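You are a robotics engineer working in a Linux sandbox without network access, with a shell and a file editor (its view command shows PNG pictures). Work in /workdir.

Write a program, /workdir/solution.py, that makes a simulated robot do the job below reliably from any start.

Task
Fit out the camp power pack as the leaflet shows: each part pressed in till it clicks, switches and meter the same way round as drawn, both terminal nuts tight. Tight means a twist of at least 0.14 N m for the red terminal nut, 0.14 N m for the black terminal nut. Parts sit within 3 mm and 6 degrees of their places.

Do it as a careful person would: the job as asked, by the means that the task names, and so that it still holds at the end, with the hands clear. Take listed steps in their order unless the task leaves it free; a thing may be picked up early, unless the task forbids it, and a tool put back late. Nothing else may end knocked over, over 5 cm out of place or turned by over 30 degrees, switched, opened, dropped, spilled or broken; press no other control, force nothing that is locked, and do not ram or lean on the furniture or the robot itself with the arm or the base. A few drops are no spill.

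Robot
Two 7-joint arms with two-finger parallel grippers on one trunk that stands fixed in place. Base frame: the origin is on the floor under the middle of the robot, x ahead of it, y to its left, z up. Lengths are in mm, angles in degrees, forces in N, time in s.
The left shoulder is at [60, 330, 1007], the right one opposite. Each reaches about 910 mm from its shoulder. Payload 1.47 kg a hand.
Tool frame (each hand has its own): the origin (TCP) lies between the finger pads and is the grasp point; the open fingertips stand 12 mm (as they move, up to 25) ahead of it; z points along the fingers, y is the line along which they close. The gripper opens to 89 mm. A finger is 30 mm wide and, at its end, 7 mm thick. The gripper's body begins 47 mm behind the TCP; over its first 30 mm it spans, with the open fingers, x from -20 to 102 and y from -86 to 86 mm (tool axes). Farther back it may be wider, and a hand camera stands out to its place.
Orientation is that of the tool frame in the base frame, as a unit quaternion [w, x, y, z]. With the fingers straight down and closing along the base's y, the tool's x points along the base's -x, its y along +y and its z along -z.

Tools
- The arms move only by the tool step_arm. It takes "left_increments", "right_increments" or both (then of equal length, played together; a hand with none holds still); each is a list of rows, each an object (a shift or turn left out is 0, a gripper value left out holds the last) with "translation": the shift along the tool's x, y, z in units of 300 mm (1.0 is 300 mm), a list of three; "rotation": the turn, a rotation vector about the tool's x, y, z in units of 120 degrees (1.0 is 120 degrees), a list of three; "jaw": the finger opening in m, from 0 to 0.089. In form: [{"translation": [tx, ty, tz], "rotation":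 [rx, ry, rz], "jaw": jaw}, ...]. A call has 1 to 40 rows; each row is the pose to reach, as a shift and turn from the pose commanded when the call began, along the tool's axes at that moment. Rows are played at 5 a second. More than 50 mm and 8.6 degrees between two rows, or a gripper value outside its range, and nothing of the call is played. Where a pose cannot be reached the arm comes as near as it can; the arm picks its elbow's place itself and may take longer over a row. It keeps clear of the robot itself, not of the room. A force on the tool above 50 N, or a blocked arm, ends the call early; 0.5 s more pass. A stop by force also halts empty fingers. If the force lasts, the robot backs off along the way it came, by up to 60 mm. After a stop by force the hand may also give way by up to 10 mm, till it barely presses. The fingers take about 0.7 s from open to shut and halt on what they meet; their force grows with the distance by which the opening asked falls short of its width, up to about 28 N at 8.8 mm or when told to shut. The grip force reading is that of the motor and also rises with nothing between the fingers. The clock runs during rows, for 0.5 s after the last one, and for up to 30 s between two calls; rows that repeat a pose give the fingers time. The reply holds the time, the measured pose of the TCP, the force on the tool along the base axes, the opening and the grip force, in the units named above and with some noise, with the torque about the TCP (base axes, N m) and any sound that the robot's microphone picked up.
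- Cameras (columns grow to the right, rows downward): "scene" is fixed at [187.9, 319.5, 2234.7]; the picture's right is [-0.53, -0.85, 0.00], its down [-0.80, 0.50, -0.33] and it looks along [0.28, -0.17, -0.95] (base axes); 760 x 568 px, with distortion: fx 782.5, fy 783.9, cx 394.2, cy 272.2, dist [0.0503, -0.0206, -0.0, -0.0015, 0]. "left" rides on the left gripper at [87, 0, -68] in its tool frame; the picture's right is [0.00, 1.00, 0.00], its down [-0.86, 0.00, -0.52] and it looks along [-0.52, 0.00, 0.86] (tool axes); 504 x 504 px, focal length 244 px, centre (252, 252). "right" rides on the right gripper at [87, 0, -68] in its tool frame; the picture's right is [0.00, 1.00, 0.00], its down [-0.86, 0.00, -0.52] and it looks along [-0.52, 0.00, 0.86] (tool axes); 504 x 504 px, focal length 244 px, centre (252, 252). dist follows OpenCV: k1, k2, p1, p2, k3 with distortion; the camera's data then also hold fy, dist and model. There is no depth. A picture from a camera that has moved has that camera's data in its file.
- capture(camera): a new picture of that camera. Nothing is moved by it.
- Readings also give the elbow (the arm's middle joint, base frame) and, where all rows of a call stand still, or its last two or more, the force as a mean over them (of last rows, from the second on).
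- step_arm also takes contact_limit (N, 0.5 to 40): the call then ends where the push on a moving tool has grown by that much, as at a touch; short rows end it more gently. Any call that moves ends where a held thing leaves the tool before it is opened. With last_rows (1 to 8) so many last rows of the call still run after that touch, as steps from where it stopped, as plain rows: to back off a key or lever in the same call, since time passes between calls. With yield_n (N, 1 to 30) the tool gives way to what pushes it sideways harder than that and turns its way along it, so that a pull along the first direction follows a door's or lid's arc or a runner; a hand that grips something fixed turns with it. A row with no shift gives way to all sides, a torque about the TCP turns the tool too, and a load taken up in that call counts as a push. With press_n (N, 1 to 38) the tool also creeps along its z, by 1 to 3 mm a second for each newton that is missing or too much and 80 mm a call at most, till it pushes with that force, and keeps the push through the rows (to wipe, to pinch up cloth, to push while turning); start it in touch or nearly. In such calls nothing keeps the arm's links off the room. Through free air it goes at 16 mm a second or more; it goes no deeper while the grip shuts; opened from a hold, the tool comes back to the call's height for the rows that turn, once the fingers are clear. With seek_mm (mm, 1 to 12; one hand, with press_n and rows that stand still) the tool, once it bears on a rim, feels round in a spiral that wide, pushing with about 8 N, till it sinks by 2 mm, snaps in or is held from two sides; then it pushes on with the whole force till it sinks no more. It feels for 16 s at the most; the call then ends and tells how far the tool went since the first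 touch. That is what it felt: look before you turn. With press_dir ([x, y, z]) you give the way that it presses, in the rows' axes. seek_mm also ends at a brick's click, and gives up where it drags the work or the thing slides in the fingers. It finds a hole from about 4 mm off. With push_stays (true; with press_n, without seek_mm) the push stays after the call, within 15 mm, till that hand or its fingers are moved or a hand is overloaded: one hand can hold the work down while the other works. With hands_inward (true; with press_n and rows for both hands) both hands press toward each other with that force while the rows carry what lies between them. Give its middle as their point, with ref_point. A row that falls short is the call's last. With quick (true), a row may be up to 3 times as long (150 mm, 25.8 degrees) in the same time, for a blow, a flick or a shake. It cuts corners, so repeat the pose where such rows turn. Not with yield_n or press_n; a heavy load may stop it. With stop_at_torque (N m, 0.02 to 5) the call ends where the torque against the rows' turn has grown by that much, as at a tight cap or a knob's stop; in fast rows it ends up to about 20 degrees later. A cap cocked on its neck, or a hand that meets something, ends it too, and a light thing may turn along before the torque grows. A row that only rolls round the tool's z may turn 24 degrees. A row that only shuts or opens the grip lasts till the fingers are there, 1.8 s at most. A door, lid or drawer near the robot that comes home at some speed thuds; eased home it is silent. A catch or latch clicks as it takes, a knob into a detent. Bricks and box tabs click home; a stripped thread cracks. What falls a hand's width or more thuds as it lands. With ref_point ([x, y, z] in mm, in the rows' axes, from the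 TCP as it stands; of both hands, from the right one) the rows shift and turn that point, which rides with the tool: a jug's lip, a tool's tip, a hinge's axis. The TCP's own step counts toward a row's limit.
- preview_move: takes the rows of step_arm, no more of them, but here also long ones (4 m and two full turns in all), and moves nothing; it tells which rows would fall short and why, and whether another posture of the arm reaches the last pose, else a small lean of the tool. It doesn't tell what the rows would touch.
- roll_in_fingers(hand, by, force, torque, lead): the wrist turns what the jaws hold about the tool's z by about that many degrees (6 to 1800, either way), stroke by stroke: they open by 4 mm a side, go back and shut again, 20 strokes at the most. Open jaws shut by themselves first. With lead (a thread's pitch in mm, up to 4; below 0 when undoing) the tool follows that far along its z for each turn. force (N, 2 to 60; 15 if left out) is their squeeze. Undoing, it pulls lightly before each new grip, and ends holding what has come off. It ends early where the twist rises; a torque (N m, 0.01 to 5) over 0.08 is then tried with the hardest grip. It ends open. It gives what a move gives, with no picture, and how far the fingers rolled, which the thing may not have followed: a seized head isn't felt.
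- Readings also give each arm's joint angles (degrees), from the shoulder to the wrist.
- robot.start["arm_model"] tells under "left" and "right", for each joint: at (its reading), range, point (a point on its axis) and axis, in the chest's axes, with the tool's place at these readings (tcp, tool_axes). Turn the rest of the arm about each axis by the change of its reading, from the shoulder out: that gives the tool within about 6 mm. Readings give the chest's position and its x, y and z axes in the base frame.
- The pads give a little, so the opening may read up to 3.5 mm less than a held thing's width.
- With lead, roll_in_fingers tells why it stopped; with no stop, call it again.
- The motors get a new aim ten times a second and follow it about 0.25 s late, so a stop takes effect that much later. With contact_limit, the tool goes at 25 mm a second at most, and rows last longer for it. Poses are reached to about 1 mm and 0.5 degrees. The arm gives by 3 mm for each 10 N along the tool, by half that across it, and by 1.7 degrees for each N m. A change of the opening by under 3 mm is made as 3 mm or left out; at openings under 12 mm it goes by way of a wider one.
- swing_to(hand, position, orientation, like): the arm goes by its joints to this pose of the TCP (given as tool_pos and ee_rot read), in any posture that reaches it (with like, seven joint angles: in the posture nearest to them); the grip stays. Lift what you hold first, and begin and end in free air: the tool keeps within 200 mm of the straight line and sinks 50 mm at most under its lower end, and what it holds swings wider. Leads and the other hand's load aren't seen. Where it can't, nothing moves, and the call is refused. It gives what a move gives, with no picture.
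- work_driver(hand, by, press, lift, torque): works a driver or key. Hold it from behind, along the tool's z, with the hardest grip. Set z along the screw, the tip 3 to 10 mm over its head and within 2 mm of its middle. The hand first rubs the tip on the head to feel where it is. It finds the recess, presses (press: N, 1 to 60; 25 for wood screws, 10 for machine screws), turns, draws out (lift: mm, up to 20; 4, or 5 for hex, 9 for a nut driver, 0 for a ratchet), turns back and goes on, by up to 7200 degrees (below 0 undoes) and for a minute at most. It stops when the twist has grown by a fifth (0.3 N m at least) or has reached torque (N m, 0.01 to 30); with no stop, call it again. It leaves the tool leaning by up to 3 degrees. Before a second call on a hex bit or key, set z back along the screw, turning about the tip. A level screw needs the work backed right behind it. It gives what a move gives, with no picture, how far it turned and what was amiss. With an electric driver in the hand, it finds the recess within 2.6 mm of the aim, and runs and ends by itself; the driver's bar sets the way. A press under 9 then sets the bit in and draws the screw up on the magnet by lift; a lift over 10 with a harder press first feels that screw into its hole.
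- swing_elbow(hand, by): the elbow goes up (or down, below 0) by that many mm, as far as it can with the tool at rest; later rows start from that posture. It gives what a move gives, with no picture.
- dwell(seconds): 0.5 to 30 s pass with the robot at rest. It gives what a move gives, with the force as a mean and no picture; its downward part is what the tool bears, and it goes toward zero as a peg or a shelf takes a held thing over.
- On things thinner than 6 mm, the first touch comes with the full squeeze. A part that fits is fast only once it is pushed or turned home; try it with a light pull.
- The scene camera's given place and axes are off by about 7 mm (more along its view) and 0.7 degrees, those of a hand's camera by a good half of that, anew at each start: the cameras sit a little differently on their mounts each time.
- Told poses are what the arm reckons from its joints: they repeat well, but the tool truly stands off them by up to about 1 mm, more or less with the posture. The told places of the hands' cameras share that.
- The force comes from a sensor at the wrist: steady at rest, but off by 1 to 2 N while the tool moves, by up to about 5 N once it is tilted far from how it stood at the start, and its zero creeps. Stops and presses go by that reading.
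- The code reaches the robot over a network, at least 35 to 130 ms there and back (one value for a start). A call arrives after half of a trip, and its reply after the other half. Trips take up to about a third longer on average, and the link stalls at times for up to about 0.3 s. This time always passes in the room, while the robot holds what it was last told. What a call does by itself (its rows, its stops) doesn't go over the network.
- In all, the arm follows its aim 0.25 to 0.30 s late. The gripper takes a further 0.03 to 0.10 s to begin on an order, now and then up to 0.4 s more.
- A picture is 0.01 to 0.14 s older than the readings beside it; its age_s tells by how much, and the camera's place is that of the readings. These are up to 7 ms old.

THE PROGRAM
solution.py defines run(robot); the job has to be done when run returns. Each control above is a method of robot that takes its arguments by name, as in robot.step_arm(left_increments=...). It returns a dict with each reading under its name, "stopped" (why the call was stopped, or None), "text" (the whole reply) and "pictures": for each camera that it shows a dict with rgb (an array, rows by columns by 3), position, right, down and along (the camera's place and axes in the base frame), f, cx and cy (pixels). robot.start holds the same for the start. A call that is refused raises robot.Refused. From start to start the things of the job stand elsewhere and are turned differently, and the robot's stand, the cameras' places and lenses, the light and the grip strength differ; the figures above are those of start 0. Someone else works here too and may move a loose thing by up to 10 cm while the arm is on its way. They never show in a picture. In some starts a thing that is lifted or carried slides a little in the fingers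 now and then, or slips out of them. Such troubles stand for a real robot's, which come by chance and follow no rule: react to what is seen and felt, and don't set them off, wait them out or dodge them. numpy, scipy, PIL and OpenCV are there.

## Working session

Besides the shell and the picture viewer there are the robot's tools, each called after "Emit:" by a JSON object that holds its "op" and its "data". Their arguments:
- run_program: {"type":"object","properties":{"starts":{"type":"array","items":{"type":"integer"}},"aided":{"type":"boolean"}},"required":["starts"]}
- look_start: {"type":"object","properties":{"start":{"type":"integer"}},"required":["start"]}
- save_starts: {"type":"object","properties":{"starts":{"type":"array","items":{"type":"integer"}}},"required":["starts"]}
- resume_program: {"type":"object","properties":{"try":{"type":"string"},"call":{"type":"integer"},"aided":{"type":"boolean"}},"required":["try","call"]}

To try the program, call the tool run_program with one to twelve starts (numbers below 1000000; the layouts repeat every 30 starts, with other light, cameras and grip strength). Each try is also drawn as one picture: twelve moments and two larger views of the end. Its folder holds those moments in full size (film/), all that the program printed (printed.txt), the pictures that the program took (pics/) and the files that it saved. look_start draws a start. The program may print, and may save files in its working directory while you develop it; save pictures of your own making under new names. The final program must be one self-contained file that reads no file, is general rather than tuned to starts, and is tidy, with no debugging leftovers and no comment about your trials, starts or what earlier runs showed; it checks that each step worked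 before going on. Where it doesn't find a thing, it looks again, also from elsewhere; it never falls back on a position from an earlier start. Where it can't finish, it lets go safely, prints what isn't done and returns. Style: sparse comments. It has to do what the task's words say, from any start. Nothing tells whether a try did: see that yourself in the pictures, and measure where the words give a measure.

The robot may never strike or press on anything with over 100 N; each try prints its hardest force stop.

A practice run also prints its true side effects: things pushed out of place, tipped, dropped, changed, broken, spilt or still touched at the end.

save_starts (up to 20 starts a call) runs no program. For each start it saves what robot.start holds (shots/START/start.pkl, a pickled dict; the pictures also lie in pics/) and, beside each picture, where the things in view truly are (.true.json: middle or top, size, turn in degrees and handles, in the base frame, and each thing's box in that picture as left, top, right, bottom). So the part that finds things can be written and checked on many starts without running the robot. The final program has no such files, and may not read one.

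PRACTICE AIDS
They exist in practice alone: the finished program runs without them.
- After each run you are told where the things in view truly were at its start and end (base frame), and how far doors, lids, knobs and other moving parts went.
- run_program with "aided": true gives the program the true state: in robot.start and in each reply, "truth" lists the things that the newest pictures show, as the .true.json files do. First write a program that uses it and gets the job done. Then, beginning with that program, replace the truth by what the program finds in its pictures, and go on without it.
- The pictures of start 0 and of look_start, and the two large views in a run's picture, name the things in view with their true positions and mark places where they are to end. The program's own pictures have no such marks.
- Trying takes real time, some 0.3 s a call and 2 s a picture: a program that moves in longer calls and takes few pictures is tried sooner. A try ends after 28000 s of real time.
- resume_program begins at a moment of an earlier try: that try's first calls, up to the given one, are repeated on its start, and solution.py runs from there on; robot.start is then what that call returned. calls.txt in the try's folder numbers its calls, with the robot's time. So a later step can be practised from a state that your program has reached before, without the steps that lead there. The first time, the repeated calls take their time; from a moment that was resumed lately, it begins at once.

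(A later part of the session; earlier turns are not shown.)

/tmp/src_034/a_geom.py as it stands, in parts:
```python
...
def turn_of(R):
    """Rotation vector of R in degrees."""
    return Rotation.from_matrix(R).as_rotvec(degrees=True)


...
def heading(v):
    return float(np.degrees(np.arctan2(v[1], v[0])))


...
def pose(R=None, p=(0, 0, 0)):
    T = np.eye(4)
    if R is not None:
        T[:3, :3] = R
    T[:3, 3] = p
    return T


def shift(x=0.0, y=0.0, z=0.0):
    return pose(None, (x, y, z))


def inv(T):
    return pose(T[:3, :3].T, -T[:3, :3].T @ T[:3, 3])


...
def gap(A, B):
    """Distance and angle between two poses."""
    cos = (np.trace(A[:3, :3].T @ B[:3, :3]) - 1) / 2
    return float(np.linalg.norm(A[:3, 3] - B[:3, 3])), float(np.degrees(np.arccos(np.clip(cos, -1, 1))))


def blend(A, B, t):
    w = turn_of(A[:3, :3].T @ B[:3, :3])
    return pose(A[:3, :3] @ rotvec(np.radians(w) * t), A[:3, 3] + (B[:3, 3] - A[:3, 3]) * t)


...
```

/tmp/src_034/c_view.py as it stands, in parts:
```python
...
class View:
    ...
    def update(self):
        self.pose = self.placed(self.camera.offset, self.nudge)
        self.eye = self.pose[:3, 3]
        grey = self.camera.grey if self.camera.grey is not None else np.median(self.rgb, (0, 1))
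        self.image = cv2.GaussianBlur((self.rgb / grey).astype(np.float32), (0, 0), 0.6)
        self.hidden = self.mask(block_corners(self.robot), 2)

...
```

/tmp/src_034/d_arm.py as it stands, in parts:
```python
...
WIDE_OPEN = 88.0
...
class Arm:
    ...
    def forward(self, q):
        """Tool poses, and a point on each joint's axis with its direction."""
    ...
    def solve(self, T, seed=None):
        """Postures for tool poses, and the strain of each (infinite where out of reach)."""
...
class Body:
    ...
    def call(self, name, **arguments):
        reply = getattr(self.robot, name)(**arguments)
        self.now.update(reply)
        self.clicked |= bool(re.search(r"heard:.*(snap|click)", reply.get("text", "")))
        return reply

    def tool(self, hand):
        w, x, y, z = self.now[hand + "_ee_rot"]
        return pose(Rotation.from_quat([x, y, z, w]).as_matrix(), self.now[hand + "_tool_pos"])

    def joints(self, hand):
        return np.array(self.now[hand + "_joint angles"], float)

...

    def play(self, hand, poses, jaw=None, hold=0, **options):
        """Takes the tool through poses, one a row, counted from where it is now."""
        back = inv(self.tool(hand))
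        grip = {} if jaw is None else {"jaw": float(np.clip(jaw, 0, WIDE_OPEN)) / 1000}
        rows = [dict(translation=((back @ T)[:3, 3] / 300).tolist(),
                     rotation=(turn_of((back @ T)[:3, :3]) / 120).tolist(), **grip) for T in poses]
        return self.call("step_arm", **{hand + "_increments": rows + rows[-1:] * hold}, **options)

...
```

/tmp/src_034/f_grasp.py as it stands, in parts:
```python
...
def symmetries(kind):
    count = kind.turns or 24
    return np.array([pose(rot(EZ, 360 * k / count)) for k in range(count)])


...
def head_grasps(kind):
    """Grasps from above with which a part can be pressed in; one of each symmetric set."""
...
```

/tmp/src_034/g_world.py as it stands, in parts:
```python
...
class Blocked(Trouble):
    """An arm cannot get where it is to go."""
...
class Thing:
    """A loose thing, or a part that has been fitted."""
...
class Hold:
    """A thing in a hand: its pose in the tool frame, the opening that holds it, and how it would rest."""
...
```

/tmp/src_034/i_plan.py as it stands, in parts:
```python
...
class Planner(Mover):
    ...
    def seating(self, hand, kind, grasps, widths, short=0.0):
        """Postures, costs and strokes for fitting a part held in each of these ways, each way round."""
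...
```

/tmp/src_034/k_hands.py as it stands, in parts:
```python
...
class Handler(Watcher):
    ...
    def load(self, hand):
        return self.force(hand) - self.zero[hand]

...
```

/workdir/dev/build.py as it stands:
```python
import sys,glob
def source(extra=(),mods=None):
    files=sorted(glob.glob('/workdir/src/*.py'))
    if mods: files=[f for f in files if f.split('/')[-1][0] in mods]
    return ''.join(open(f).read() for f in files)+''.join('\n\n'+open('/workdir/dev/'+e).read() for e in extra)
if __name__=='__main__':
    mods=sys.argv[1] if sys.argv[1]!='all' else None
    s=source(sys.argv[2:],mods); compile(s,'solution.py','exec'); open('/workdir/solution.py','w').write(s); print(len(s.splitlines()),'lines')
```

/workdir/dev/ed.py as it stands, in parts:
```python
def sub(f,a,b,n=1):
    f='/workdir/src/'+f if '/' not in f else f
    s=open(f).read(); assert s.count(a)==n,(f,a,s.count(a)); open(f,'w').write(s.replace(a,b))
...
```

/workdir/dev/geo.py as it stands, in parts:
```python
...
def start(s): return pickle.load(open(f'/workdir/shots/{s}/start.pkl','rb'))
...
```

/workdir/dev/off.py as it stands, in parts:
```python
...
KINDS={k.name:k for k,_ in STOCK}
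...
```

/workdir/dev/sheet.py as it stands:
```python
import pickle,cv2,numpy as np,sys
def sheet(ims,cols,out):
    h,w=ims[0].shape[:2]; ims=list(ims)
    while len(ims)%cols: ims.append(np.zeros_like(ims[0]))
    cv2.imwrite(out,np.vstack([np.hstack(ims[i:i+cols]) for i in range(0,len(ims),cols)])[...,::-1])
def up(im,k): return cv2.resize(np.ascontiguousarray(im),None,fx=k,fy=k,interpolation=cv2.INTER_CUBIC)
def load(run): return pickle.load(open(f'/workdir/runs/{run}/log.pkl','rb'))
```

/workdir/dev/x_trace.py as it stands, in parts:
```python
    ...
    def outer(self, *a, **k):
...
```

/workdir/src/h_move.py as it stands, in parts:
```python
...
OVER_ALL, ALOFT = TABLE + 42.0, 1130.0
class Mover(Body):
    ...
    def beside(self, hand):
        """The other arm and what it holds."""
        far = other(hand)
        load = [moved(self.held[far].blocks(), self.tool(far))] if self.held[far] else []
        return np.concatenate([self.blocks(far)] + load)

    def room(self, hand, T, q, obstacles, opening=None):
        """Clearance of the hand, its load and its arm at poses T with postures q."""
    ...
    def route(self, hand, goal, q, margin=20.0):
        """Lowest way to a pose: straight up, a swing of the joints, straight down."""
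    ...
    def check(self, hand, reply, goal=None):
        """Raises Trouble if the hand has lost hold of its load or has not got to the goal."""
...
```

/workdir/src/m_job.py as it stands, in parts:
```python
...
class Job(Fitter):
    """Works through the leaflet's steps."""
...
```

```bash
cd /workdir && cat src/l_fit.py src/m_job.py; cat dev/x_trace.py; cat dev/mk_resume.py
```

```text
# ---------------------------------------------------------------- fitting

PITCH, TIGHT = 1.25, 0.25
GENTLE, FIRM, HARD = (6, 8), (12, 15, 19, 22, 25, 28, 28), (12, 20, 26, 31, 35, 39, 42, 44, 44)


class Fitter(Handler):
    """Presses parts in and screws nuts on."""

    def hover(self, hand):
        """Brings the held part just over its place; returns its pose when fitted, and the nut's stroke."""
        hold, world = self.held[hand], self.world
        kind = hold.thing.kind
        for _ in range(3):
            for short in (0, 3, 7):
                q, cost, strokes = (a[0] for a in self.seating(hand, kind, [inv(hold.pose)], [hold.width], short))
                if np.isfinite(cost.min()):
                    break
            else:
                raise Trouble(f"the {hold.thing} cannot be fitted the way it is held")
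            seats = self.site @ shift(z=-kind.sink) @ symmetries(kind)
            above = shift(z=kind.sink + mouth(kind) + 14) @ seats @ inv(hold.pose)
            way = np.argmin(cost + self.detour(hand, world.pack @ above) / 3)
            self.travel(hand, world.pack @ above[way], q[way])
            view = self.picture(hand)
            self.check(hand, self.now)
            pack, fit = self.sight_pack(view, world.pack)
            if fit < 0.3 or gap(pack, world.pack)[0] > 4:
                self.find_pack_again()
                continue
            if self.has_slid(hand, view):
                raise Trouble(f"the {hold.thing} slid in the fingers")
            before = hold.pose
            self.locate(hand, view, "face")
            if kind in (USB, METER) and not self.read_marks(hand, view):
                raise Trouble(f"the marks on the {hold.thing} are not to be seen")
            if np.all(np.array(gap(before, hold.pose)) < (3, 4)):
                self.go(hand, pack @ shift(z=kind.sink + mouth(kind) + 5) @ seats[way] @ inv(hold.pose), 40)
                self.zero[hand] = self.force(hand)
                return pack @ seats[way], strokes[way]
        raise Trouble(f"the {hold.thing} could not be lined up with its place")

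    def find_pack_again(self):
        """Looks at the pack from above with a free hand, in case it has been moved."""
        world = self.world
        hand = self.onlooker(world.pack[:3, 3])
        view = self.look(hand, world.pack[:3, 3], 400, heading(world.pack[:3, 3] - self.arms[hand].shoulder) + SIDES)
        self.park(hand)
        found = [self.sight_pack(view, T) for T in (world.pack, find_pack([view])[0])] if view else []
        pack, fit = max(found, key=lambda f: f[1], default=(None, 0.0))
        if fit < 0.3:
            raise Trouble("the pack is not to be seen")
        for thing in world.things:
            if thing.fitted:
                thing.pose = pack @ inv(world.pack) @ thing.pose
        world.pack, self.known = pack, {}

    def height(self, hand, seat):
        """How far the held part stands over its seat."""
        return (self.tool(hand) @ self.held[hand].pose - seat)[2, 3]

    def press(self, hand, forces, depth):
        """Pushes down ever harder, till it clicks or the tool has sunk by `depth`; returns the force borne."""
        floor, borne = self.tool(hand)[2, 3] - depth, 0.0
        if self.load(hand)[2] < 3.5:
            self.lower(hand, depth)
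        for force in forces:
            if self.clicked or self.tool(hand)[2, 3] < floor + 0.5:
                break
            self.bear(hand, force)
            borne = self.load(hand)[2]
            if not self.clicked and borne < 0.4 * force:
                self.unload(hand)
                self.lower(hand, max(1.0, self.tool(hand)[2, 3] - floor))
        return borne

    def seek(self, hand):
        """Feels round for the hole; True if the tool sank."""
        self.unload(hand)
        before, down = self.tool(hand), -self.tool(hand)[2, :3]
        self.check(hand, self.play(hand, [before] * 5, press_n=9, seek_mm=5, press_dir=down.tolist()))
        self.unload(hand)
        return (before - self.tool(hand))[2, 3] > 1.8

    def wriggle(self, hand, seat):
        """Rocks the held part about on its place under a light push, so that a far end drops in."""
        self.unload(hand)
        tool, moves = self.tool(hand), ((2, 0, 0), (-2, 0, 0), (0, 1.2, 0), (0, -1.2, 0), (0, 0, 1), (0, 0, -1), (0, 0, 0))
        poses = [seat @ pose(rot(EZ, turn), (x, y, 0)) @ inv(seat) @ tool for x, y, turn in moves for _ in range(4)]
        self.check(hand, self.play(hand, poses, press_n=8, press_dir=(-tool[2, :3]).tolist()))
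        self.unload(hand)

    def fit(self, hand):
        """Fits the held part and makes sure of it."""
        self.park(other(hand))
        hold, thing = self.held[hand], self.held[hand].thing
        seat, stroke = self.hover(hand)
        self.clicked = False
        went_in = self.screw_on(hand, seat, stroke) if thing.kind is NUT else self.press_in(hand, seat)
        if not went_in and thing.kind is COVER and self.height(hand, seat) > 12:
            hold.pose, hold.rest = hold.pose @ OVERTURNED, COVER.rests[2]
        if not went_in and self.pull_out(hand):
            raise Trouble(f"the {thing} does not go into its place")
        self.secure(hand, seat, went_in)

    def secure(self, hand, seat, tight, fast=False):
        """Lets go of a part that stands in its place, and sees that it is home."""
        self.unload(hand)
        thing = self.let_go(hand, 9)
        thing.pose = seat
        self.fallen.append((thing, seat[:3, 3]))
        self.rise(hand, 50)
        if thing.kind is NUT:
            home = tight and self.sits_low(hand, thing)
        else:
            home = self.clicked or self.push_home(hand, thing) or fast and self.sits_low(hand, thing)
        if not home:
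            raise Trouble(f"the {thing} is not home")
        self.fallen.pop()
        thing.fitted = True
        self.world.things.append(thing)

    def square_up(self, hand, seat):
        """Turns a round part that stands in its hole the way it is drawn."""
        self.unload(hand)
        self.read_marks(hand, self.picture(hand))
        T = self.tool(hand) @ self.held[hand].pose
        turn = wrap(heading(seat[:3, 0]) - heading(T[:3, 0]))
        if 1 < abs(turn) < 20:
            self.check(hand, self.line(hand, T @ pose(rot(EZ, turn)) @ inv(self.held[hand].pose), hold=1))

    def press_in(self, hand, seat):
        """Presses the held part in, feeling for the hole where it bears on a rim; True if it went in."""
        kind, stuck = self.held[hand].thing.kind, False
        rim = kind.sink + mouth(kind) - 1.5
        for attempt in range(6):
            self.press(hand, GENTLE, self.height(hand, seat) + 2.5)
            firmly = stuck or self.height(hand, seat) < 8.5
            if firmly and not self.clicked:
                if kind in (USB, METER):
                    self.square_up(hand, seat)
                self.press(hand, FIRM, self.height(hand, seat) + 2.5)
            if self.clicked:
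                break
            if kind is COVER and attempt == 0:
                self.wriggle(hand, seat)
                continue
            stuck = self.height(hand, seat) < 3 or not self.seek(hand)
            if stuck and (firmly or self.height(hand, seat) > rim):
                break
        return self.clicked or self.height(hand, seat) < min(rim, 10.5)

    def push_home(self, hand, thing):
        """Presses on a part that stands in its place with the shut fingertips; True if it clicks."""
        R = self.tool(hand)[:3, :3]
        top = apply(thing.pose, (0, 0, thing.kind.shape.hi[2]))
        self.jaws(hand, 0)
        self.go(hand, pose(R, top - lowest(hand_blocks(0.0)[:2], R) + 16 * EZ), 60)
        self.zero[hand] = self.force(hand)
        self.press(hand, HARD, 28)
        self.unload(hand)
        self.rise(hand, 40)
        return self.clicked

    def retake(self, thing):
        """Grips a part that stands in its place and lays it aside; if it is fast, finishes it off and returns True."""
        kind = thing.kind
        hand = min(HANDS, key=lambda h: self.head_costs(h, kind).min())
        grasp = head_grasps(kind)[np.argmin(self.head_costs(hand, kind))]
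        for spread in (18, 12, 6, 0):
            q, cost, strokes = (a[0] for a in self.seating(hand, kind, [grasp.pose], [grasp.width + spread]))
            if np.isfinite(cost.min()):
                break
        way = np.argmin(cost)
        thing.pose = seat = self.world.pack @ self.site @ shift(z=-kind.sink) @ symmetries(kind)[way]
        self.park(other(hand))
        self.park(hand)
        self.open_to(hand, grasp.width + spread + 10)
        self.travel(hand, seat @ grasp.pose @ shift(z=-STAND_OFF), q[way])
        in_hand = self.grip(hand, thing, Grasp(grasp.pose, grasp.width, 0.0, False), 9.0)
        self.held[hand], self.clicked = Hold(thing, in_hand, self.opening(hand), pose()), False
        if self.pull_out(hand):
            self.set_aside(hand)
            return False
        self.secure(hand, seat, kind is NUT and self.tighten(hand, seat, strokes[way]), fast=True)
        return True

    def sits_low(self, hand, thing):
        """False if a picture shows that a part stands proud of its place."""
        view, shape, screens = self.picture(hand), thing.kind.shape, self.screens()

        def outlines(T):
            return [Outline(view, shape, T, thing.colour, ground="face", screens=screens)]

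        poses = [refine(outlines, shape, shift(z=z) @ thing.pose, (0.3, 0.3, 2, 0.5, 0.5, 2), (3, 2, 1.5)) for z in (0, 3, 6)]
        fit, proud = max((support(outlines(T)), (T - thing.pose)[2, 3]) for T in poses)
        return fit < 0.4 or proud < 3.5

    def twist(self, hand, axis):
        """The torque on the tool about an upright axis."""
        lever = (self.tool(hand)[:3, 3] - axis) / 1000
        return self.now[hand + "_wrist_torque"][2] + np.cross(lever, self.load(hand))[2]

    def screw_on(self, hand, seat, stroke):
        """Sets the held nut on its stud and tightens it; True once it is tight."""
        self.press(hand, (4, 5, 5), self.height(hand, seat) - 3)
        if self.height(hand, seat) > 9.5:
            self.seek(hand)
            self.press(hand, (4, 4), 6)
        return 3.5 < self.height(hand, seat) < 9.5 and self.tighten(hand, seat, stroke)

    def tighten(self, hand, seat, stroke):
        """Turns the held nut stroke by stroke; True once it is tight."""
        hold, start, above = self.held[hand], self.tool(hand), max(self.height(hand, seat), 0)
        axis = (start @ hold.pose)[:3, 3]

        def about(degrees):
            return shift(*axis) @ pose(rot(EZ, degrees)) @ shift(*-axis)

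        def arc(T, first, last, step=8):
            return [about(a) @ T for a in np.linspace(first, last, int(np.ceil(abs(last - first) / step)) + 1)[1:]]

        total, stopped, free = 0.0, False, 0.0
        while total < 3600:
            self.bear(hand, 3.0)
            if stopped:
                for _ in range(int(min(stroke, 60) // 3)):
                    self.check(hand, self.play(hand, arc(self.tool(hand), 0, -3), hold=2))
                    if self.twist(hand, axis) - free > TIGHT:
                        return True
                stopped = self.twist(hand, axis) - free > 0.1
                if self.twist(hand, axis) - free > 0.17:
                    return True
            else:
                reply = self.play(hand, arc(self.tool(hand), 0, -stroke), stop_at_torque=0.12)
                self.check(hand, reply)
                stopped = bool(reply["stopped"])
            turned = (heading(start[:3, 1]) - heading(self.tool(hand)[:3, 1]) + 20) % 360 - 20
            total += max(turned, 20)
            self.unload(hand, 5.0)
            self.jaws(hand, hold.width + 9)
            back = arc(shift(z=-min(above, total / 360 * PITCH)) @ start, -max(turned, 1), 0, 15)
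            self.play(hand, back, hold=1, quick=True)
            self.zero[hand] = self.force(hand)
            free = self.twist(hand, axis)
            self.jaws(hand, hold.width - 12)
        return False


# ---------------------------------------------------------------- the job

class Job(Fitter):
    """Works through the leaflet's steps."""

    def step(self, kind, colour, x, y):
        """Fits one part, taking up the work again after mishaps."""
        self.aim_at(x, y)
        for _ in range(10):
            try:
                if not self.gather(kind):
                    self.bring(kind, colour)
                return
            except Lost:
                raise
            except Exception as trouble:
                print(f"{colour} {kind.name}: {trouble}")
                self.known = {}
                self.recover()
        raise Trouble(f"the {colour} {kind.name} could not be fitted")

    def gather(self, kind):
        """Looks for what has slipped: on the pack, in its place and on the table; True if it ends up fitted."""
        world = self.world
        while self.fallen:
            thing, spot = self.fallen.pop()
            self.mislaid.append((thing.kind, thing.colour))
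            nearest = apply(world.pack, np.clip(apply(inv(world.pack), spot), (-110, -50, 0), (110, 50, 0)))
            if np.linalg.norm((nearest - spot)[:2]) < 130:
                self.find_pack_again()
                self.look_at(nearest, 240, 200)
            place = (world.pack @ self.site)[:2, 3]
            there = [t for t in world.loose() if t.kind is kind
                     and np.linalg.norm(t.middle[:2] - place) < (20 if world.in_doubt(t) else 6 * t.upright)]
            world.things = [t for t in world.things if t not in there]
            if not there and self.mislaid[-1] in self.missing():
                self.look_at(spot * (1, 1, 0), 300, 240)
            in_place = thing.kind is kind and (there or np.linalg.norm(spot[:2] - place) < 40)
            if in_place and self.mislaid[-1] in self.missing() and self.retake(thing):
                return True
        while self.mislaid:
            self.search(*self.mislaid.pop())
        return False

    def bring(self, kind, colour):
        if any(self.held.values()):
            raise Trouble("a hand is not free")
        if kind is COVER:
            self.free_key()
        hand = self.fetch(kind, colour)
        if self.held[hand].rest[2, 2] < 0.9:
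            self.hand_over(hand)
            hand = other(hand)
        self.fit(hand)

    def free_key(self):
        """Moves the key out now if that takes the cover, which will not be at hand later."""
        for _ in range(3):
            key = self.candidates(KEY, "red")[0]
            plan = None if self.any_picks(key) else self.slide_plan(key)
            if not (isinstance(plan, Slide) and plan.means == "stick"):
                return
            self.slide(plan)

    def recover(self):
        """Frees the hands and lays down what they hold."""
        for hand in sorted(HANDS, key=lambda h: bool(self.held[h])):
            for _ in range(3):
                try:
                    self.draw_back(hand)
                    if self.held[hand]:
                        self.set_aside(hand)
                    self.park(hand)
                    break
                except Exception as trouble:
                    print(f"{hand} hand: {trouble}")

    def draw_back(self, hand):
        self.unload(hand, 8.0)
        if self.room(hand, [self.tool(hand)], None, self.world.obstacles())[0] < 25 and not self.pull_out(hand):
            spot = self.tool(hand)[:3, 3]
            if self.held[hand] and self.world.on_pack(spot):
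                self.fallen.append((self.let_go(hand, 9), spot))
                self.rise(hand, 50)

    def finish(self):
        """Takes the hands clear; what cannot be set aside is put down where it is."""
        self.recover()
        for hand in HANDS:
            with contextlib.suppress(Trouble, self.robot.Refused):
                if self.held[hand]:
                    self.lower(hand, self.tool(hand)[2, 3] - TABLE)
                    self.let_go(hand, 14)
                    self.rise(hand, 120)


def run(robot):
    job, done = Job(robot), 0
    try:
        job.survey()
        for step in STEPS:
            job.step(*step)
            done += 1
    except Exception as trouble:
        print(f"Stopped: {trouble}.")
    job.finish()
    if done < len(STEPS):
        print("Not fitted: " + ", ".join(f"{colour} {kind.name}" for kind, colour, _, _ in STEPS[done:]))
    else:
        print("All parts are fitted.")
import traceback


def _wrap(cls, name, before=None, after=None):
    inner = getattr(cls, name)

    def outer(self, *a, **k):
        if before:
            note(before(self, *a, **k))
        t0 = time.process_time()
        try:
            out = inner(self, *a, **k)
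        except Trouble as e:
            note(f"TROUBLE in {name}: {e}")
            raise
        except Exception as e:
            if not getattr(e, "noted", False):
                note("CRASH", traceback.format_exc())
            e.noted = True
            raise
        if after:
            note(after(self, out, *a, **k), f"({time.process_time() - t0:.1f}s)")
        return out
    setattr(cls, name, outer)


def _d(A, B):
    D = inv(A) @ B
    return f"{D[:3, 3].round(1)} {turn_of(D[:3, :3]).round(1)}"


STATES = {}


def _state(m):
    w = m.world
    th = lambda t: (t.kind.name, t.colour, t.pose.copy(), t.fitted)
    return dict(pack=w.pack, leaflet=w.leaflet, table=w.table, things=[th(t) for t in w.things], site=m.site,
                held={h: (th(x.thing), x.pose.copy(), x.width, x.rest) for h, x in m.held.items() if x},
                cameras={h: (c.offset.copy(), c.grey) for h, c in m.cameras.items()})


def _step(m, kind, colour, x, y):
    STATES[f"call{CALLS[0]}"] = _state(m)
    return f"STEP {[s[2:] for s in STEPS].index((x, y))} {colour} {kind.name} call {CALLS[0]} t={m.now['time_s']:.0f}"


def _pic(m, out, hand):
    STATES[len(LOG) - 1] = _state(m)
    return ""


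_picture = Body.picture


def _picture2(self, hand):
    out = _picture(self, hand)
    _pic(self, out, hand)
    return out


Body.picture = _picture2
_wrap(Job, "step", _step)
_wrap(Planner, "plan", None, lambda m, p, *a: f"PLAN {p.cost:.1f} {p.thing} {p.hand} " + (f"SLIDE {p.means} {p.thing.middle.round()} by {p.move.round()}" if isinstance(p, Slide) else f"at {p.thing.middle.round()} lean {angle(p.pose[:3, 2], -EZ):.0f} w{p.grasp.width:.0f} o{p.opening:.0f} snug={p.grasp.snug} to {None if p.target is None else p.target[:3, 3].round()}" if p.thing else ""))
_confirm = Watcher.confirm


def _confirm2(self, sights, thing, closely):
    before = thing.pose
    out = _confirm(self, sights, thing, closely)
    if closely or thing not in self.world.things or gap(before, thing.pose)[0] > 2.5:
        note(f"CONFIRM{'*' * closely} {thing} {out} {'' if thing in self.world.things else 'GONE'} fit {thing.fit:.2f} moved {(thing.pose - before)[:2, 3].round(1)} {gap(before, thing.pose)[1]:.1f}")
    return out


Watcher.confirm = _confirm2
_discover = discover


def discover(*a, **k):
    out = _discover(*a, **k)
    if out:
        note("DISCOVER" + "!" * bool(k), len(out), [f"{t} {t.middle.round()} r{t.rest} {t.fit:.2f}" for t in out] if len(out) < 6 else "")
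    return out


_locate = Watcher.locate


def _locate2(self, hand, *a, **k):
    before = self.held[hand].pose
    out = _locate(self, hand, *a, **k)
    D = self.held[hand].pose @ inv(before)
    middle = self.held[hand].thing.kind.shape.middle
    note(f"LOCATE 0 {(apply(self.held[hand].pose, middle) - apply(before, middle)).round(1)} {turn_of(D[:3, :3]).round(1)}")
    return out


Watcher.locate = _locate2
_marks = Watcher.read_marks


def _marks2(self, hand, view):
    before = self.held[hand].pose
    out = _marks(self, hand, view)
    note(f"MARKS {turn_of(before[:3, :3].T @ self.held[hand].pose[:3, :3])[2]:.1f}")
    return out


Watcher.read_marks = _marks2
_wrap(Watcher, "search", lambda m, k, c: f"SEARCH {c} {k.name}" if (k, c) in m.missing() else "")
_wrap(Watcher, "take_stock", None, lambda m, o, *a: f"STOCK missing {[(k.name, c) for k, c in m.missing()]}")
_wrap(Watcher, "sight_pack", None, lambda m, o, *a: f"PACK {o[1]:.2f} {_d(m.world.pack, o[0])}")
_wrap(Fitter, "sits_low", None, lambda m, o, *a: f"LOW {o}")
_wrap(Handler, "pull_out", None, lambda m, o, *a: f"PULL_OUT {o}")
_slid = Watcher.has_slid


def _slid2(self, hand, view):
    before = self.held[hand].pose
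    out = _slid(self, hand, view)
    if out:
        middle = self.held[hand].thing.kind.shape.middle
        note(f"SLID {(apply(self.held[hand].pose, middle) - apply(before, middle)).round(1)} {gap(before, self.held[hand].pose)[1]:.0f}")
    return out


Watcher.has_slid = _slid2
_wrap(Fitter, "press", None, lambda m, o, hand, *a: f"PRESSED {m.clicked} {o:.0f}N " + (f"h={m.height(hand, m.world.pack @ m.site @ shift(z=-m.held[hand].thing.kind.sink)):.1f}" if m.held[hand] else ""))


def _seated(m, out, hand, seat):
    hold = m.held[hand]
    D = inv(m.tool(hand)) @ seat
    STATES[f"true{len(LOG) - 1}"] = (D, m.clicked)
    return f"SEATED {out} {m.clicked} err {(D - hold.pose)[:3, 3].round(1)} {turn_of(D[:3, :3] @ hold.pose[:3, :3].T).round(1)} F={m.load(hand)[2]:.0f}"


_wrap(Fitter, "press_in", None, _seated)
_wrap(Fitter, "seek", None, lambda m, o, *a: f"SEEK {o}")
_wrap(Fitter, "twist", None, lambda m, o, *a: f"     twist {o:.2f}")
for _cls, _n in ((Handler, "hand_over"), (Handler, "lay_down"), (Handler, "set_aside"), (Fitter, "fit"), (Fitter, "push_home"), (Job, "recover"), (Watcher, "look_at"), (Handler, "take"), (Handler, "slide"), (Handler, "close_in"), (Fitter, "retake"), (Fitter, "wriggle"), (Mover, "untangle"), (Fitter, "find_pack_again")):
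    _wrap(_cls, _n, lambda *a, _n=_n, **k: _n.upper())
_wrap(Job, "gather", lambda m, k: f"GATHER {[(str(t), s.round()) for t, s in m.fallen]}" if m.fallen else "")
_run = run
_job_step = Job.step


def _go_on(self, *a):
    try:
        _job_step(self, *a)
    except Exception as e:
        note("GAVE UP", traceback.format_exc())
        print("GAVE UP", a[1], a[0].name, repr(e))
        self.stick_hand = None
        try:
            self.recover()
        except Exception:
            note(traceback.format_exc())
        GIVEN.append(1)
        self.fallen, self.mislaid = [], []
        if len(GIVEN) > 2:
            raise Trouble("too many")


GIVEN = []
Job.step = _go_on


def run(robot):
    STATES["model"] = {k: robot.start[k] for k in ("arm_model", "chest position")}
    try:
        _run(robot)
    except Exception:
        note(traceback.format_exc())
        print(traceback.format_exc()[-600:])
    finally:
        pickle.dump(STATES, open("states.pkl", "wb"))
        save_log()
# mk_resume.py RUN CALL FIRST_STEP LAST_STEP -> dev/x_resume.py
import sys,pickle,base64
run,call,a,b=sys.argv[1],*map(int,sys.argv[2:5]); S=pickle.load(open(f'/workdir/runs/{run}/states.pkl','rb'))
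blob=base64.b64encode(pickle.dumps((S['model'],S[f'call{call}']))).decode()
open('/workdir/dev/x_resume.py','w').write(f'''import base64
def _run(robot):
    model, s = pickle.loads(base64.b64decode("{blob}"))
    robot.start.update(model)
    m = Job(robot); w = m.world; kinds = {{k.name: k for k, _ in STOCK}}
    w.pack, w.leaflet, w.table = s["pack"], s["leaflet"], s["table"]
    for k, c, T, f in s["things"]:
        t = Thing(kinds[k], c, T); t.fitted = f; t.fit = 0.7; w.things.append(t)
    for h in HANDS:
        m.cameras[h].offset, m.cameras[h].grey = s["cameras"][h]
    for step in STEPS[{a}:{b + 1}]:
        m.step(*step)
    m.finish()
def run(robot):
    try:
        _run(robot)
    except Exception:
        print(traceback.format_exc()[-900:])
    pickle.dump(STATES, open("states.pkl", "wb"))
    save_log()
''')
```

```bash
cd /workdir/dev && export OMP_NUM_THREADS=1 OPENBLAS_NUM_THREADS=1 && cat > t_line.py <<'EOF'
from off import *
S=pickle.load(open('/workdir/runs/035_start83/states.pkl','rb'))
S0=pickle.load(open('/workdir/runs/034_start83/states.pkl','rb'))
s=start(83%30); s=dict(s); s.update(S0['model'])
class R: start=s
m=Job(R); st=S[2]; w=m.world
w.pack,w.leaflet,w.table=st['pack'],st['leaflet'],st['table']
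for k,c,T,f in st['things']:
    t=Thing(KINDS[k],c,T); t.fitted=f; t.fit=.7; w.things.append(t)
m.site=st['site']; print('pack',w.pack[:3,3],heading(w.pack[:3,0]),'site',(w.pack@m.site)[:3,3])
def setq(h,q):
    T=m.arms[h].forward(np.array([q],float))[0][0]; x,y,z,ww=Rotation.from_matrix(T[:3,:3]).as_quat()
    m.now[h+'_joint angles']=q; m.now[h+'_tool_pos']=T[:3,3]; m.now[h+'_ee_rot']=[ww,x,y,z]; return T
setq('left',[-55,-28,0,128,0,80,0]); T=setq('right',[30,54,21,60,19,43,31]); m.now['right_opening']=24.
print(T)
th,hp,wd,rest=st['held']['left']; t=Thing(KINDS[th[0]],th[1],th[2])
X=th[2]
for g in head_grasps(t.kind):
    if abs(g.width-24)>1.5: continue
    m.held['right']=Hold(t,inv(g.pose),24.,pose()); kind=t.kind
    q,cost,_=(a[0] for a in m.seating('right',kind,[g.pose],[24.],0))
    if not np.isfinite(cost.min()): continue
    seats=m.site@shift(z=-kind.sink)@symmetries(kind); above=shift(z=kind.sink+14)@seats@g.pose
    way=np.argmin(cost); goal=w.pack@above[way]
    qq,strain=(a[0] for a in m.arms['right'].solve(goal,q[way]))
    r=m.route('right',goal,qq)
    print('grasp',g.cost,cost,qq.round(),gap(T,goal),r is not None)
    if r is None: continue
    up,over,qo=r
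    shares=np.linspace(0,1,25); TT=np.array([blend(up,over,a) for a in shares])
    q0=m.arms['right'].solve(up,m.joints('right'))[0][0]
    path,strain=m.arms['right'].solve(TT,q0+np.outer(shares,qo-q0))
    obstacles=np.concatenate([w.obstacles(floor=OVER_ALL),m.beside('right')])
    print('  up',up[:3,3],'over',over[:3,3],'strain',strain.max(),'jump',np.abs(np.diff(path,axis=0)).max(),'room',m.room('right',TT,path,obstacles).min())
EOF
PYTHONPATH=.:$PYTHONPATH python t_line.py 2>&1 | tail -40; cd ..; for r in runs/03[34]_start*; do echo -n "$r refusals: "; grep -c "^REFUSED" $r/trace.txt | tr '\n' ' '; grep -c "in .*: the arm refused" $r/trace.txt; done
```

```text
pack [ 705.01 -100.44  824.96] -89.82796291330709 site [710.62  29.58 824.96]
[[  1.    -0.06   0.   592.27]
 [ -0.05  -0.77   0.64 250.5 ]
 [ -0.03  -0.64  -0.77 917.14]
 [  0.     0.     0.     1.  ]]
grasp 0.7766055025204943 [1.86] [  32.   54.   -2.   52.   -5.   64. -148.] (249.88551551069395, 172.59539532037786) True
  up [592.27 250.5  917.14] over [688.3   20.4  917.14] strain inf jump 303.97350924736816 room 39.64798600173689
grasp 1.3336950863519417 [1.3] [  33.   48.   -3.   64.   -9.   52. -144.] (250.03645550503603, 170.60006764538042) True
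  up [592.27 250.5  917.14] over [705.28  29.56 917.14] strain inf jump 295.9003588554309 room 32.001855058429584
grasp 2.0233320547420677 [1.36] [  35.   45.   -5.   73.  -13.   43. -140.] (250.50062315421368, 168.62774245109918) True
  up [592.27 250.5  917.14] over [706.44  29.56 917.14] strain inf jump 283.37240446746193 room 31.532886801850722
grasp 0.7766055025204943 [1.57] [32. 54. -2. 52. -5. 64. 33.] (249.8855155106783, 41.685523186209565) True
  up [592.27 250.5  917.14] over [688.3   20.4  917.14] strain 0.45527777777775225 jump 1.0653607364310815 room 39.19848384943169
grasp 1.3336950863519415 [1.04] [33. 48. -3. 64. -9. 52. 36.] (250.03645550502208, 43.829731610255855) True
  up [592.27 250.5  917.14] over [705.28  29.56 917.14] strain 0.45527777777775225 jump 1.1793361794451345 room 32.00185505843287
grasp 2.0233320547420677 [1.12] [ 35.  45.  -5.  73. -13.  43.  40.] (250.5006231542031, 46.62049061681755) True
  up [592.27 250.5  917.14] over [706.44  29.56 917.14] strain 0.45527777777775225 jump 1.4433181031622926 room 31.532886801853913
runs/033_start70 refusals: 2 0
runs/033_start71 refusals: 2 0
runs/033_start72 refusals: 5 0
runs/033_start73 refusals: 4 0
runs/033_start74 refusals: 4 0
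runs/033_start75 refusals: 9 0
runs/033_start76 refusals: 15 1
runs/033_start77 refusals: 0 0
runs/033_start78 refusals: 4 0
runs/033_start79 refusals: 5 0
runs/034_start80 refusals: 9 1
runs/034_start81 refusals: 1 0
runs/034_start82 refusals: 17 3
runs/034_start83 refusals: 20 3
runs/034_start84 refusals: 7 0
runs/034_start85 refusals: 5 0
runs/034_start86 refusals: 4 0
runs/034_start87 refusals: 6 0
runs/034_start88 refusals: 5 0
runs/034_start89 refusals: 3 0
```

```bash
cd /workdir && cat dev/x_prev.py | head -40; grep -l -i "preview" runs/*/calls.txt | head; for r in $(grep -l -i "preview" runs/*/calls.txt | head -2); do head -c 2500 $(dirname $r)/printed.txt; done; diff /tmp/src_034/h_move.py src/h_move.py; diff -rq /tmp/src_034 src
```

```text
def run(robot):
    m = Job(robot)
    m.park("right")
    try:
        m.park("left")
    except Trouble as e:
        print("park", e)
        for by in (60, 120):
            r = m.call("swing_elbow", hand="left", by=by); print(m.joints("left"), r["stopped"], m.now["left_elbow"])
        q, s = m.arms["left"].solve(m.tool("left"))
        try:
            r = m.swing("left", m.tool("left"), q[0]); print("swing", m.joints("left"), r["stopped"])
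        except robot.Refused as e:
            print(e)
        return
    print(m.now["right_elbow"], m.joints("right"))
    def preview(hand, goal):
        start = m.tool(hand); back = inv(start); n = 40
        P = [blend(start, goal, k / n) for k in range(1, n + 1)]
        rows = [dict(translation=((back @ T)[:3, 3] / 300).tolist(), rotation=(turn_of((back @ T)[:3, :3]) / 120).tolist()) for T in P]
        r = robot.preview_move(**{hand + "_increments": rows})
        return r["text"], P
    q = np.array([65, 7, 11, 38, -2, 135, -17.])
    T = m.arms["left"].forward(q[None])[0][0]
    m.travel("left", pose(T[:3, :3], (420, 0, 1150)))
    for spot in ((244, -285, 900), (280, -285, 900), (320, -285, 900), (360, -330, 900), (250, -150, 900), (200, -100, 900), (200, 0, 900), (300, -450, 900), (250, -200, 1100), (250, -300, 1200)):
        text, P = preview("left", pose(T[:3, :3], spot))
        print(spot, text[:420].replace("\n", " | "))
runs/005_start1/calls.txt
runs/028_start1/calls.txt
left hand would fall short: row 2 (row 2: the arm is stretched; short by 210.0 mm and 0.0 degrees; no clear posture reaches the last pose from here) dict_keys(['stopped', 'text', 'left hand would fall short', 'truth', 'pictures'])
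every row is in reach dict_keys(['stopped', 'text', 'every row is in reach', 'truth', 'pictures'])
every row is in reach dict_keys(['stopped', 'text', 'every row is in reach', 'truth', 'pictures'])
right go [ 400 -450 1050] err [-0.7 -0.7  0.2] [ 0.1 -0.1  0.1] None t 1.9 J [61.4, -53.3, -52.7, 122.6, -39.7, 94.8, -160.9] None
tip clearance 9.59090189851187 [806.19966179 149.28125541 944.89577333]
left go [802.5 148.9 969.6] err [-47.   -1.7  12.1] [-0.2  1.2 -1. ] None t 5.1 J [19.3, 63.1, -21.4, 20.0, 17.1, 91.0, -163.0] None
tip clearance 9.590901898511893 [754.57966179 144.06125541 879.64577333]
left go [750.9 143.7 904.4] err [ 1.2  0.6 -0.6] [-0.   0.   0.3] None t 7.2 J [25.3, 50.7, -17.9, 56.3, 11.6, 66.8, -162.9] None
tip clearance 9.590901898511895 [702.95966179 138.84125541 814.39577333]
left go [699.3 138.5 839.1] err [-0.4 -1.   0.3] [ 0.  -0.3 -0.3] None t 8.3 J [30.7, 41.5, -17.4, 83.2, 10.4, 48.9, -162.3] None
tip clearance 9.590901898511838 [713.75966179  36.12125541 814.39577333]
left go [710.1  35.7 839.1] err [ 0.8  1.3 -1.3] [ 0.   0.2 -0.1] None t 10.3 J [35.1, 53.5, -16.9, 62.1, 10.6, 58.8, -153.4] None
tip clearance 9.590901898511836 [765.37966179  41.34125541 879.64577333]
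left go [761.7  41.  904.4] err [-15.   -1.7 -17. ] [-0.  -0.1  0.3] None t 12.4 J [27.1, 70.3, -14.2, 22.3, 9.2, 80.5, -151.5] None
tip clearance 9.590901898511898 [816.99966179  46.56125541 944.89577333]
left go [813.3  46.2 969.6] err [-66.5  -6.7 -81. ] [-0.  -0.1  0.3] None t 13.2 J [27.1, 70.2, -14.2, 22.4, 9.2, 80.5, -151.5] None
left go [ 500  200 1000] err [ 1.5  1.4 -1.2] [ 0.2 -0.2 -0.1] None t 16.4 J [24.3, -3.1, -7.7, 115.1, -0.7, 67.8, -163.3] None
left go [ 400  450 1050] err [-1.  -1.1  0.1] [-0.2  0.1  0. ] None t 19.2 J [40.6, -36.6, -45.0, 124.6, -24.9, 83.9, -175.2] None
tip clearance 9.590901898511927 [827.79966179 -56.15874459 944.89577333]
right go [824.1 -56.5 969.6] err [-82.8 -77.9  14.2] [-0.1  1.3 -1.3] None t 22.5 J [174.8, -67.8, -95.1, 38.3, -75.5, 97.9, -151.0] None
tip clearance 9.590901898511865 [776.17966179 -61.37874459 879.64577333]
right go [772.5 -61.8 904.4] err [-28.7 -64.9  70.4] [ 0.   1.  -1.2] None t 23.3 J [175.7, -68.7, -95.6, 38.1, -76.0, 96.8, -150.7] None
tip clearance 9.590901898511873 [9.0, -257.9, 1291.1] [-55.1 -27.5  -0.6 127.7  -0.2  79.8   0.3]
(244, -285, 900) left hand would fall short: row 36, 37, 38, 39, 40 (row 36: the arm would meet the other arm; short by 5.0 mm and 0.0 degrees; no clear posture reaches the last pose from here; it does with the tool turned by [-30.0, 1.0, 0.0] degrees about the base axes)
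(280, -285, 900) every row is in reach
(320, -285, 900) every row is in reach
(360, -330, 900) left hand would fall short: row 38, 39, 40 (row 38: the arm is stretched; short by 6.0 mm and 0.0 degrees; no clear posture reaches the last pose from here; it does with the tool turned by [-11.0, -10.0, 0.0] degrees about the base axes)
(250, -150, 900) every row is in reach
(200, -100, 900) every row is in reach
(200, 0, 900) every row is in reach
(300, -450, 900) left hand would fall short: row 27, 28, 29, 30, 31, 32, 33, 34, 35, 36, 37, 38, 39, 40 (row 27: the arm is stretched; short by 11.0 mm and 0.0 degrees; no clear posture reaches the last pose from here)
(250, -200, 1100) every row is in reach
(250, -300, 1200) left hand would fall short: row 25, 26, 27, 28, 29, 30, 31, 32, 33, 34, 35, 36, 37, 38, 39, 40 (row 25: the arm is stretched; short by 9.0 mm and 0.0 degrees; no clear posture reaches the last pose from here; it does with the tool turned by [-30.0, 1.0, 0.0] degrees about the base axes)
95,96c95,107
<         self.balked[hand].append(over)
<         raise Blocked("the arm refused the swing")
---
>         if not self.line_is_free(hand, over, q):
>             self.balked[hand].append(over)
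>             raise Blocked("the arm refused the swing")
>         self.go(hand, over)
> 
>     def line_is_free(self, hand, goal, q):
>         """True if the arm can take the tool straight to a pose with its posture."""
>         shares = np.linspace(0, 1, 25)
>         T = np.array([blend(self.tool(hand), goal, share) for share in shares])
>         path, strain = self.arms[hand].solve(T, self.joints(hand) + np.outer(shares, q - self.joints(hand)))
>         obstacles = np.concatenate([self.world.obstacles(floor=OVER_ALL), self.beside(hand)])
>         return (np.isfinite(strain).all() and np.abs(np.diff(path, axis=0)).max() < 15
>                 and self.room(hand, T, path, obstacles).min() > 15)
Files /tmp/src_034/h_move.py and src/h_move.py differ
```

```bash
cd /workdir && export OMP_NUM_THREADS=1 OPENBLAS_NUM_THREADS=1 && cp /tmp/src_034/h_move.py src/h_move.py && cat > /tmp/e.py <<'EOF'
from ed import sub
sub('h_move.py','''        self.balked[hand].append(over)
        raise Blocked("the arm refused the swing")
''','''        self.steer(hand, over, q)

    def steer(self, hand, goal, q):
        """Leads the tool row by row along the way of a swing that the robot will not make by itself."""
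        change = np.abs(q - self.joints(hand))
        path = np.linspace(self.joints(hand), q, 2 + int(max(change.sum() / 7.5, change[:4].sum() / 2.5)))
        poses = list(self.arms[hand].forward(path)[0][1:-1]) + [goal]
        for k in range(0, len(poses), 40):
            leg = poses[k:k + 40]
            if "fall short" in self.robot.preview_move(**{hand + "_increments": self.rows(hand, leg)})["text"]:
                self.balked[hand].append(goal)
                raise Blocked("the arm refused the swing")
            self.check(hand, self.play(hand, leg), leg[-1])
''')
sub('d_arm.py','''    def play(self, hand, poses, jaw=None, hold=0, **options):
        """Takes the tool through poses, one a row, counted from where it is now."""
        back = inv(self.tool(hand))
        grip = {} if jaw is None else {"jaw": float(np.clip(jaw, 0, WIDE_OPEN)) / 1000}
        rows = [dict(translation=((back @ T)[:3, 3] / 300).tolist(),
                     rotation=(turn_of((back @ T)[:3, :3]) / 120).tolist(), **grip) for T in poses]
        return''','''    def rows(self, hand, poses):
        """Poses as steps from where the tool is now."""
        steps = inv(self.tool(hand)) @ np.asarray(poses)
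        return [dict(translation=(T[:3, 3] / 300).tolist(), rotation=(turn_of(T[:3, :3]) / 120).tolist()) for T in steps]

    def play(self, hand, poses, hold=0, **options):
        """Takes the tool through poses, one a row."""
        rows = self.rows(hand, poses)
        return''')
EOF
grep -n "jaw=" src/*.py dev/log.py; cd dev && PYTHONPATH=. python /tmp/e.py && cd .. && cat dev/log.py && head -c 300 dev/x_resume.py && tail -12 dev/x_resume.py
```

```text
src/d_arm.py:152:    def play(self, hand, poses, jaw=None, hold=0, **options):
import pickle, time
LOG = []
T0 = time.time()
_call = Body.call
TRACE = open("trace.txt", "w", buffering=1)
CALLS = [0]
np.set_printoptions(suppress=True, precision=2, linewidth=200)


def note(*a):
    print(*a, file=TRACE)


def _logged(self, name, **arguments):
    try:
        reply = _call(self, name, **arguments)
    except self.robot.Refused as e:
        note("REFUSED", name, e)
        raise
    CALLS[0] += 1
    if name == "capture":
        picture = dict(reply["pictures"][arguments["camera"]])
        picture["rgb"] = cv2.imencode(".png", picture["rgb"])[1].tobytes()
        LOG.append((arguments["camera"], picture, {k: v for k, v in self.now.items() if k not in ("pictures", "text")}))
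        note(f"   {CALLS[0]} picture #{len(LOG) - 1} {arguments['camera']}")
    elif name != "dwell":
        hand = arguments.get("hand") or ("left" if "left_increments" in arguments else "right")
        extra = {k: v for k, v in arguments.items() if not k.endswith("increments") and k not in ("hand", "camera", "position", "orientation", "like", "press_dir")}
        text = [l for l in reply.get("text", "").splitlines() if not l.startswith(("left", "right", "time_s", "chest", "truth", "stop"))]
        rest = {k: v for k, v in reply.items() if not k.startswith(("left_", "right_", "time_s", "chest", "truth", "text", "pictures", "stopped"))}
        note(f"   {CALLS[0]} [{self.now['time_s']:.0f}|{time.time() - T0:.0f}] {'' if name == 'step_arm' else name[:5]} {hand[0]} {extra or ''} p={self.now[hand + '_tool_pos']} f={self.now[hand + '_ft_force']} "
             f"o={self.now[hand + '_opening']}/{self.now[hand + '_gripper_force']} q={np.round(self.joints(hand)).astype(int).tolist()} {'TOUCH' if 'as much as was asked' in (reply['stopped'] or '') else reply['stopped'] or ''} {' | '.join(text)[:500]}")
    return reply


Body.call = _logged


def save_log():
    pickle.dump(LOG, open("log.pkl", "wb"))
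    print("real time", round(time.time() - T0))
import base64
def _run(robot):
    model, s = pickle.loads(base64.b64decode("gASVGBoAAAAAAAB9lCiMCWFybV9tb2RlbJR9lCiMBGxlZnSUfZQojAJhdJRdlChHQEPszMzMzM1HwChCj1wo9cNHwCq4UeuFHrhHQF4wo9cKPXFHwAdcKPXCj1xHQFHD1wo9cKRHwGMIAAAAAABljAVyYW5nZZRdlChdlChHwGXgAAAAAABHQGXgAAAAAABlXZQoR8BdAAAAAAAAR0BdgAAAAAAAZV2    for h in HANDS:
        m.cameras[h].offset, m.cameras[h].grey = s["cameras"][h]
    for step in STEPS[6:10]:
        m.step(*step)
    m.finish()
def run(robot):
    try:
        _run(robot)
    except Exception:
        print(traceback.format_exc()[-900:])
    pickle.dump(STATES, open("states.pkl", "wb"))
    save_log()
```

```bash
cd /workdir && export OMP_NUM_THREADS=1 OPENBLAS_NUM_THREADS=1 && cat > /tmp/e.py <<'EOF'
from ed import sub
sub('h_move.py','''self.robot.preview_move(**{''','''self.call("preview_move", **{''')
EOF
cd dev && PYTHONPATH=. python /tmp/e.py && cd .. && python dev/build.py all log.py x_trace.py x_resume.py && python dev/chk.py; grep -n "self.play(" src/*.py | cut -c1-170
```

```text
3012 lines
undefined set()
self attrs set()
unused [] [] ['noted']
longest 8973
src/d_arm.py:167:        return self.play(hand, [blend(start, goal, k / count) for k in range(1, count + 1)], hold=hold, **options)
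src/h_move.py:107:            self.check(hand, self.play(hand, leg), leg[-1])
src/k_hands.py:20:        self.check(hand, self.play(hand, [blend(tool, goal, 0.5), goal], hold=1))
src/k_hands.py:151:            self.play(hand, [shift(z=-2.0 if plan.means == "drag" else 2.2) @ self.tool(hand)], hold=1)
src/l_fit.py:83:        self.check(hand, self.play(hand, [before] * 5, press_n=9, seek_mm=5, press_dir=down.tolist()))
src/l_fit.py:92:        self.check(hand, self.play(hand, poses, press_n=8, press_dir=(-tool[2, :3]).tolist()))
src/l_fit.py:230:                    self.check(hand, self.play(hand, arc(self.tool(hand), 0, -3), hold=2))
src/l_fit.py:237:                reply = self.play(hand, arc(self.tool(hand), 0, -stroke), stop_at_torque=0.12)
src/l_fit.py:245:            self.play(hand, back, hold=1, quick=True)
```

Emit:
{"op": "resume_program", "data": {"try": "034_start83", "call": 488}}

```text
start 83: the program ran to its end; ended at 1203 s after 285 calls; force stops 0; side effects: none; picture: runs/036_start83/film.png
truly, at the start (base frame, mm): yellow blade fuse middle [867.0, 389.0, 744.0], turned 97.0 degrees; yellow blade fuse middle [752.0, 176.0, 744.0], turned -176.0 degrees; green blade fuse middle [540.0, 175.0, 744.0], turned -113.0 degrees; orange blade fuse middle [530.0, 323.0, 744.0], turned -175.0 degrees; red blade fuse middle [555.0, 85.0, 744.0], turned -22.0 degrees; blue blade fuse middle [701.0, 230.0, 744.0], turned 146.0 degrees; blue switch module middle [693.0, 395.0, 751.0], turned 0.0 degrees; yellow switch module middle [668.0, 155.0, 751.0], turned -158.0 degrees; green switch module middle [604.0, 400.0, 751.0], turned 63.0 degrees; red switch module middle [530.0, 269.0, 751.0], turned 114.0 degrees; lighter outlet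 middle [599.0, -610.0, 754.0], turned -140.0 degrees; lighter outlet middle [556.0, -34.0, 754.0], turned -106.0 degrees; usb outlet middle [556.0, -318.0, 754.0], turned 36.0 degrees; volt meter middle [766.0, -359.0, 754.0], turned 122.0 degrees; grey relay middle [536.0, -106.0, 754.0], turned 119.0 degrees; grey relay middle [560.0, -189.0, 754.0], turned 30.0 degrees
truly, at the end (base frame, mm): yellow blade fuse middle [867.0, 389.0, 744.0], turned 97.0 degrees; yellow blade fuse middle [752.0, 176.0, 744.0], turned -176.0 degrees; green blade fuse middle [540.0, 175.0, 744.0], turned -113.0 degrees; orange blade fuse middle [530.0, 323.0, 744.0], turned -175.0 degrees; red blade fuse middle [555.0, 85.0, 744.0], turned -22.0 degrees; blue blade fuse middle [701.0, 230.0, 744.0], turned 146.0 degrees; blue switch module middle [711.0, 30.0, 823.0], turned -90.0 degrees; yellow switch module middle [711.0, -15.0, 823.0], turned -90.0 degrees; green switch module middle [711.0, -60.0, 824.0], turned -90.0 degrees; red switch module middle [711.0, -105.0, 823.0], turned -90.0 degrees; lighter outlet middle [773.0, -20.0, 823.0], turned 133.0 degrees; lighter outlet middle [773.0, 30.0, 823.0], turned -152.0 degrees; usb outlet middle [773.0, -70.0, 823.0], turned -90.0 degrees; volt meter middle [773.0, -120.0, 823.0], turned -90.0 degrees; grey relay middle [536.0, -106.0, 754.0], turned 119.0 degrees; grey relay middle [560.0, -189.0, 754.0], turned 30.0 degrees
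blue switch: the arm refused the swing
yellow switch: the arm refused the swing
red switch: the arm refused the swing
real time 451
```

```bash
cd /workdir && grep -n -A2 "previ" runs/036_start83/trace.txt | cut -c1-620
```

```text
39:   27 [837|43] previ r  p=[590.4, 250.8, 916.0] f=[-0.8, -1.0, 1.4] o=24.0/28.4 q=[30, 54, 20, 60, 21, 44, 30]  
40-TROUBLE in fit: the arm refused the swing
41-RECOVER
--
136:   96 [939|159] previ r  p=[596.0, 244.9, 944.2] f=[-1.0, -1.3, 1.3] o=24.0/28.2 q=[31, 49, 16, 64, 33, 42, 19]  
137-TROUBLE in fit: the arm refused the swing
138-RECOVER
--
309:   225 [1138|381] previ r  p=[600.5, 246.2, 944.5] f=[-1.2, -1.2, 0.9] o=32.0/27.2 q=[30, 53, 20, 58, 22, 46, 117]  
310-TROUBLE in fit: the arm refused the swing
311-RECOVER
```

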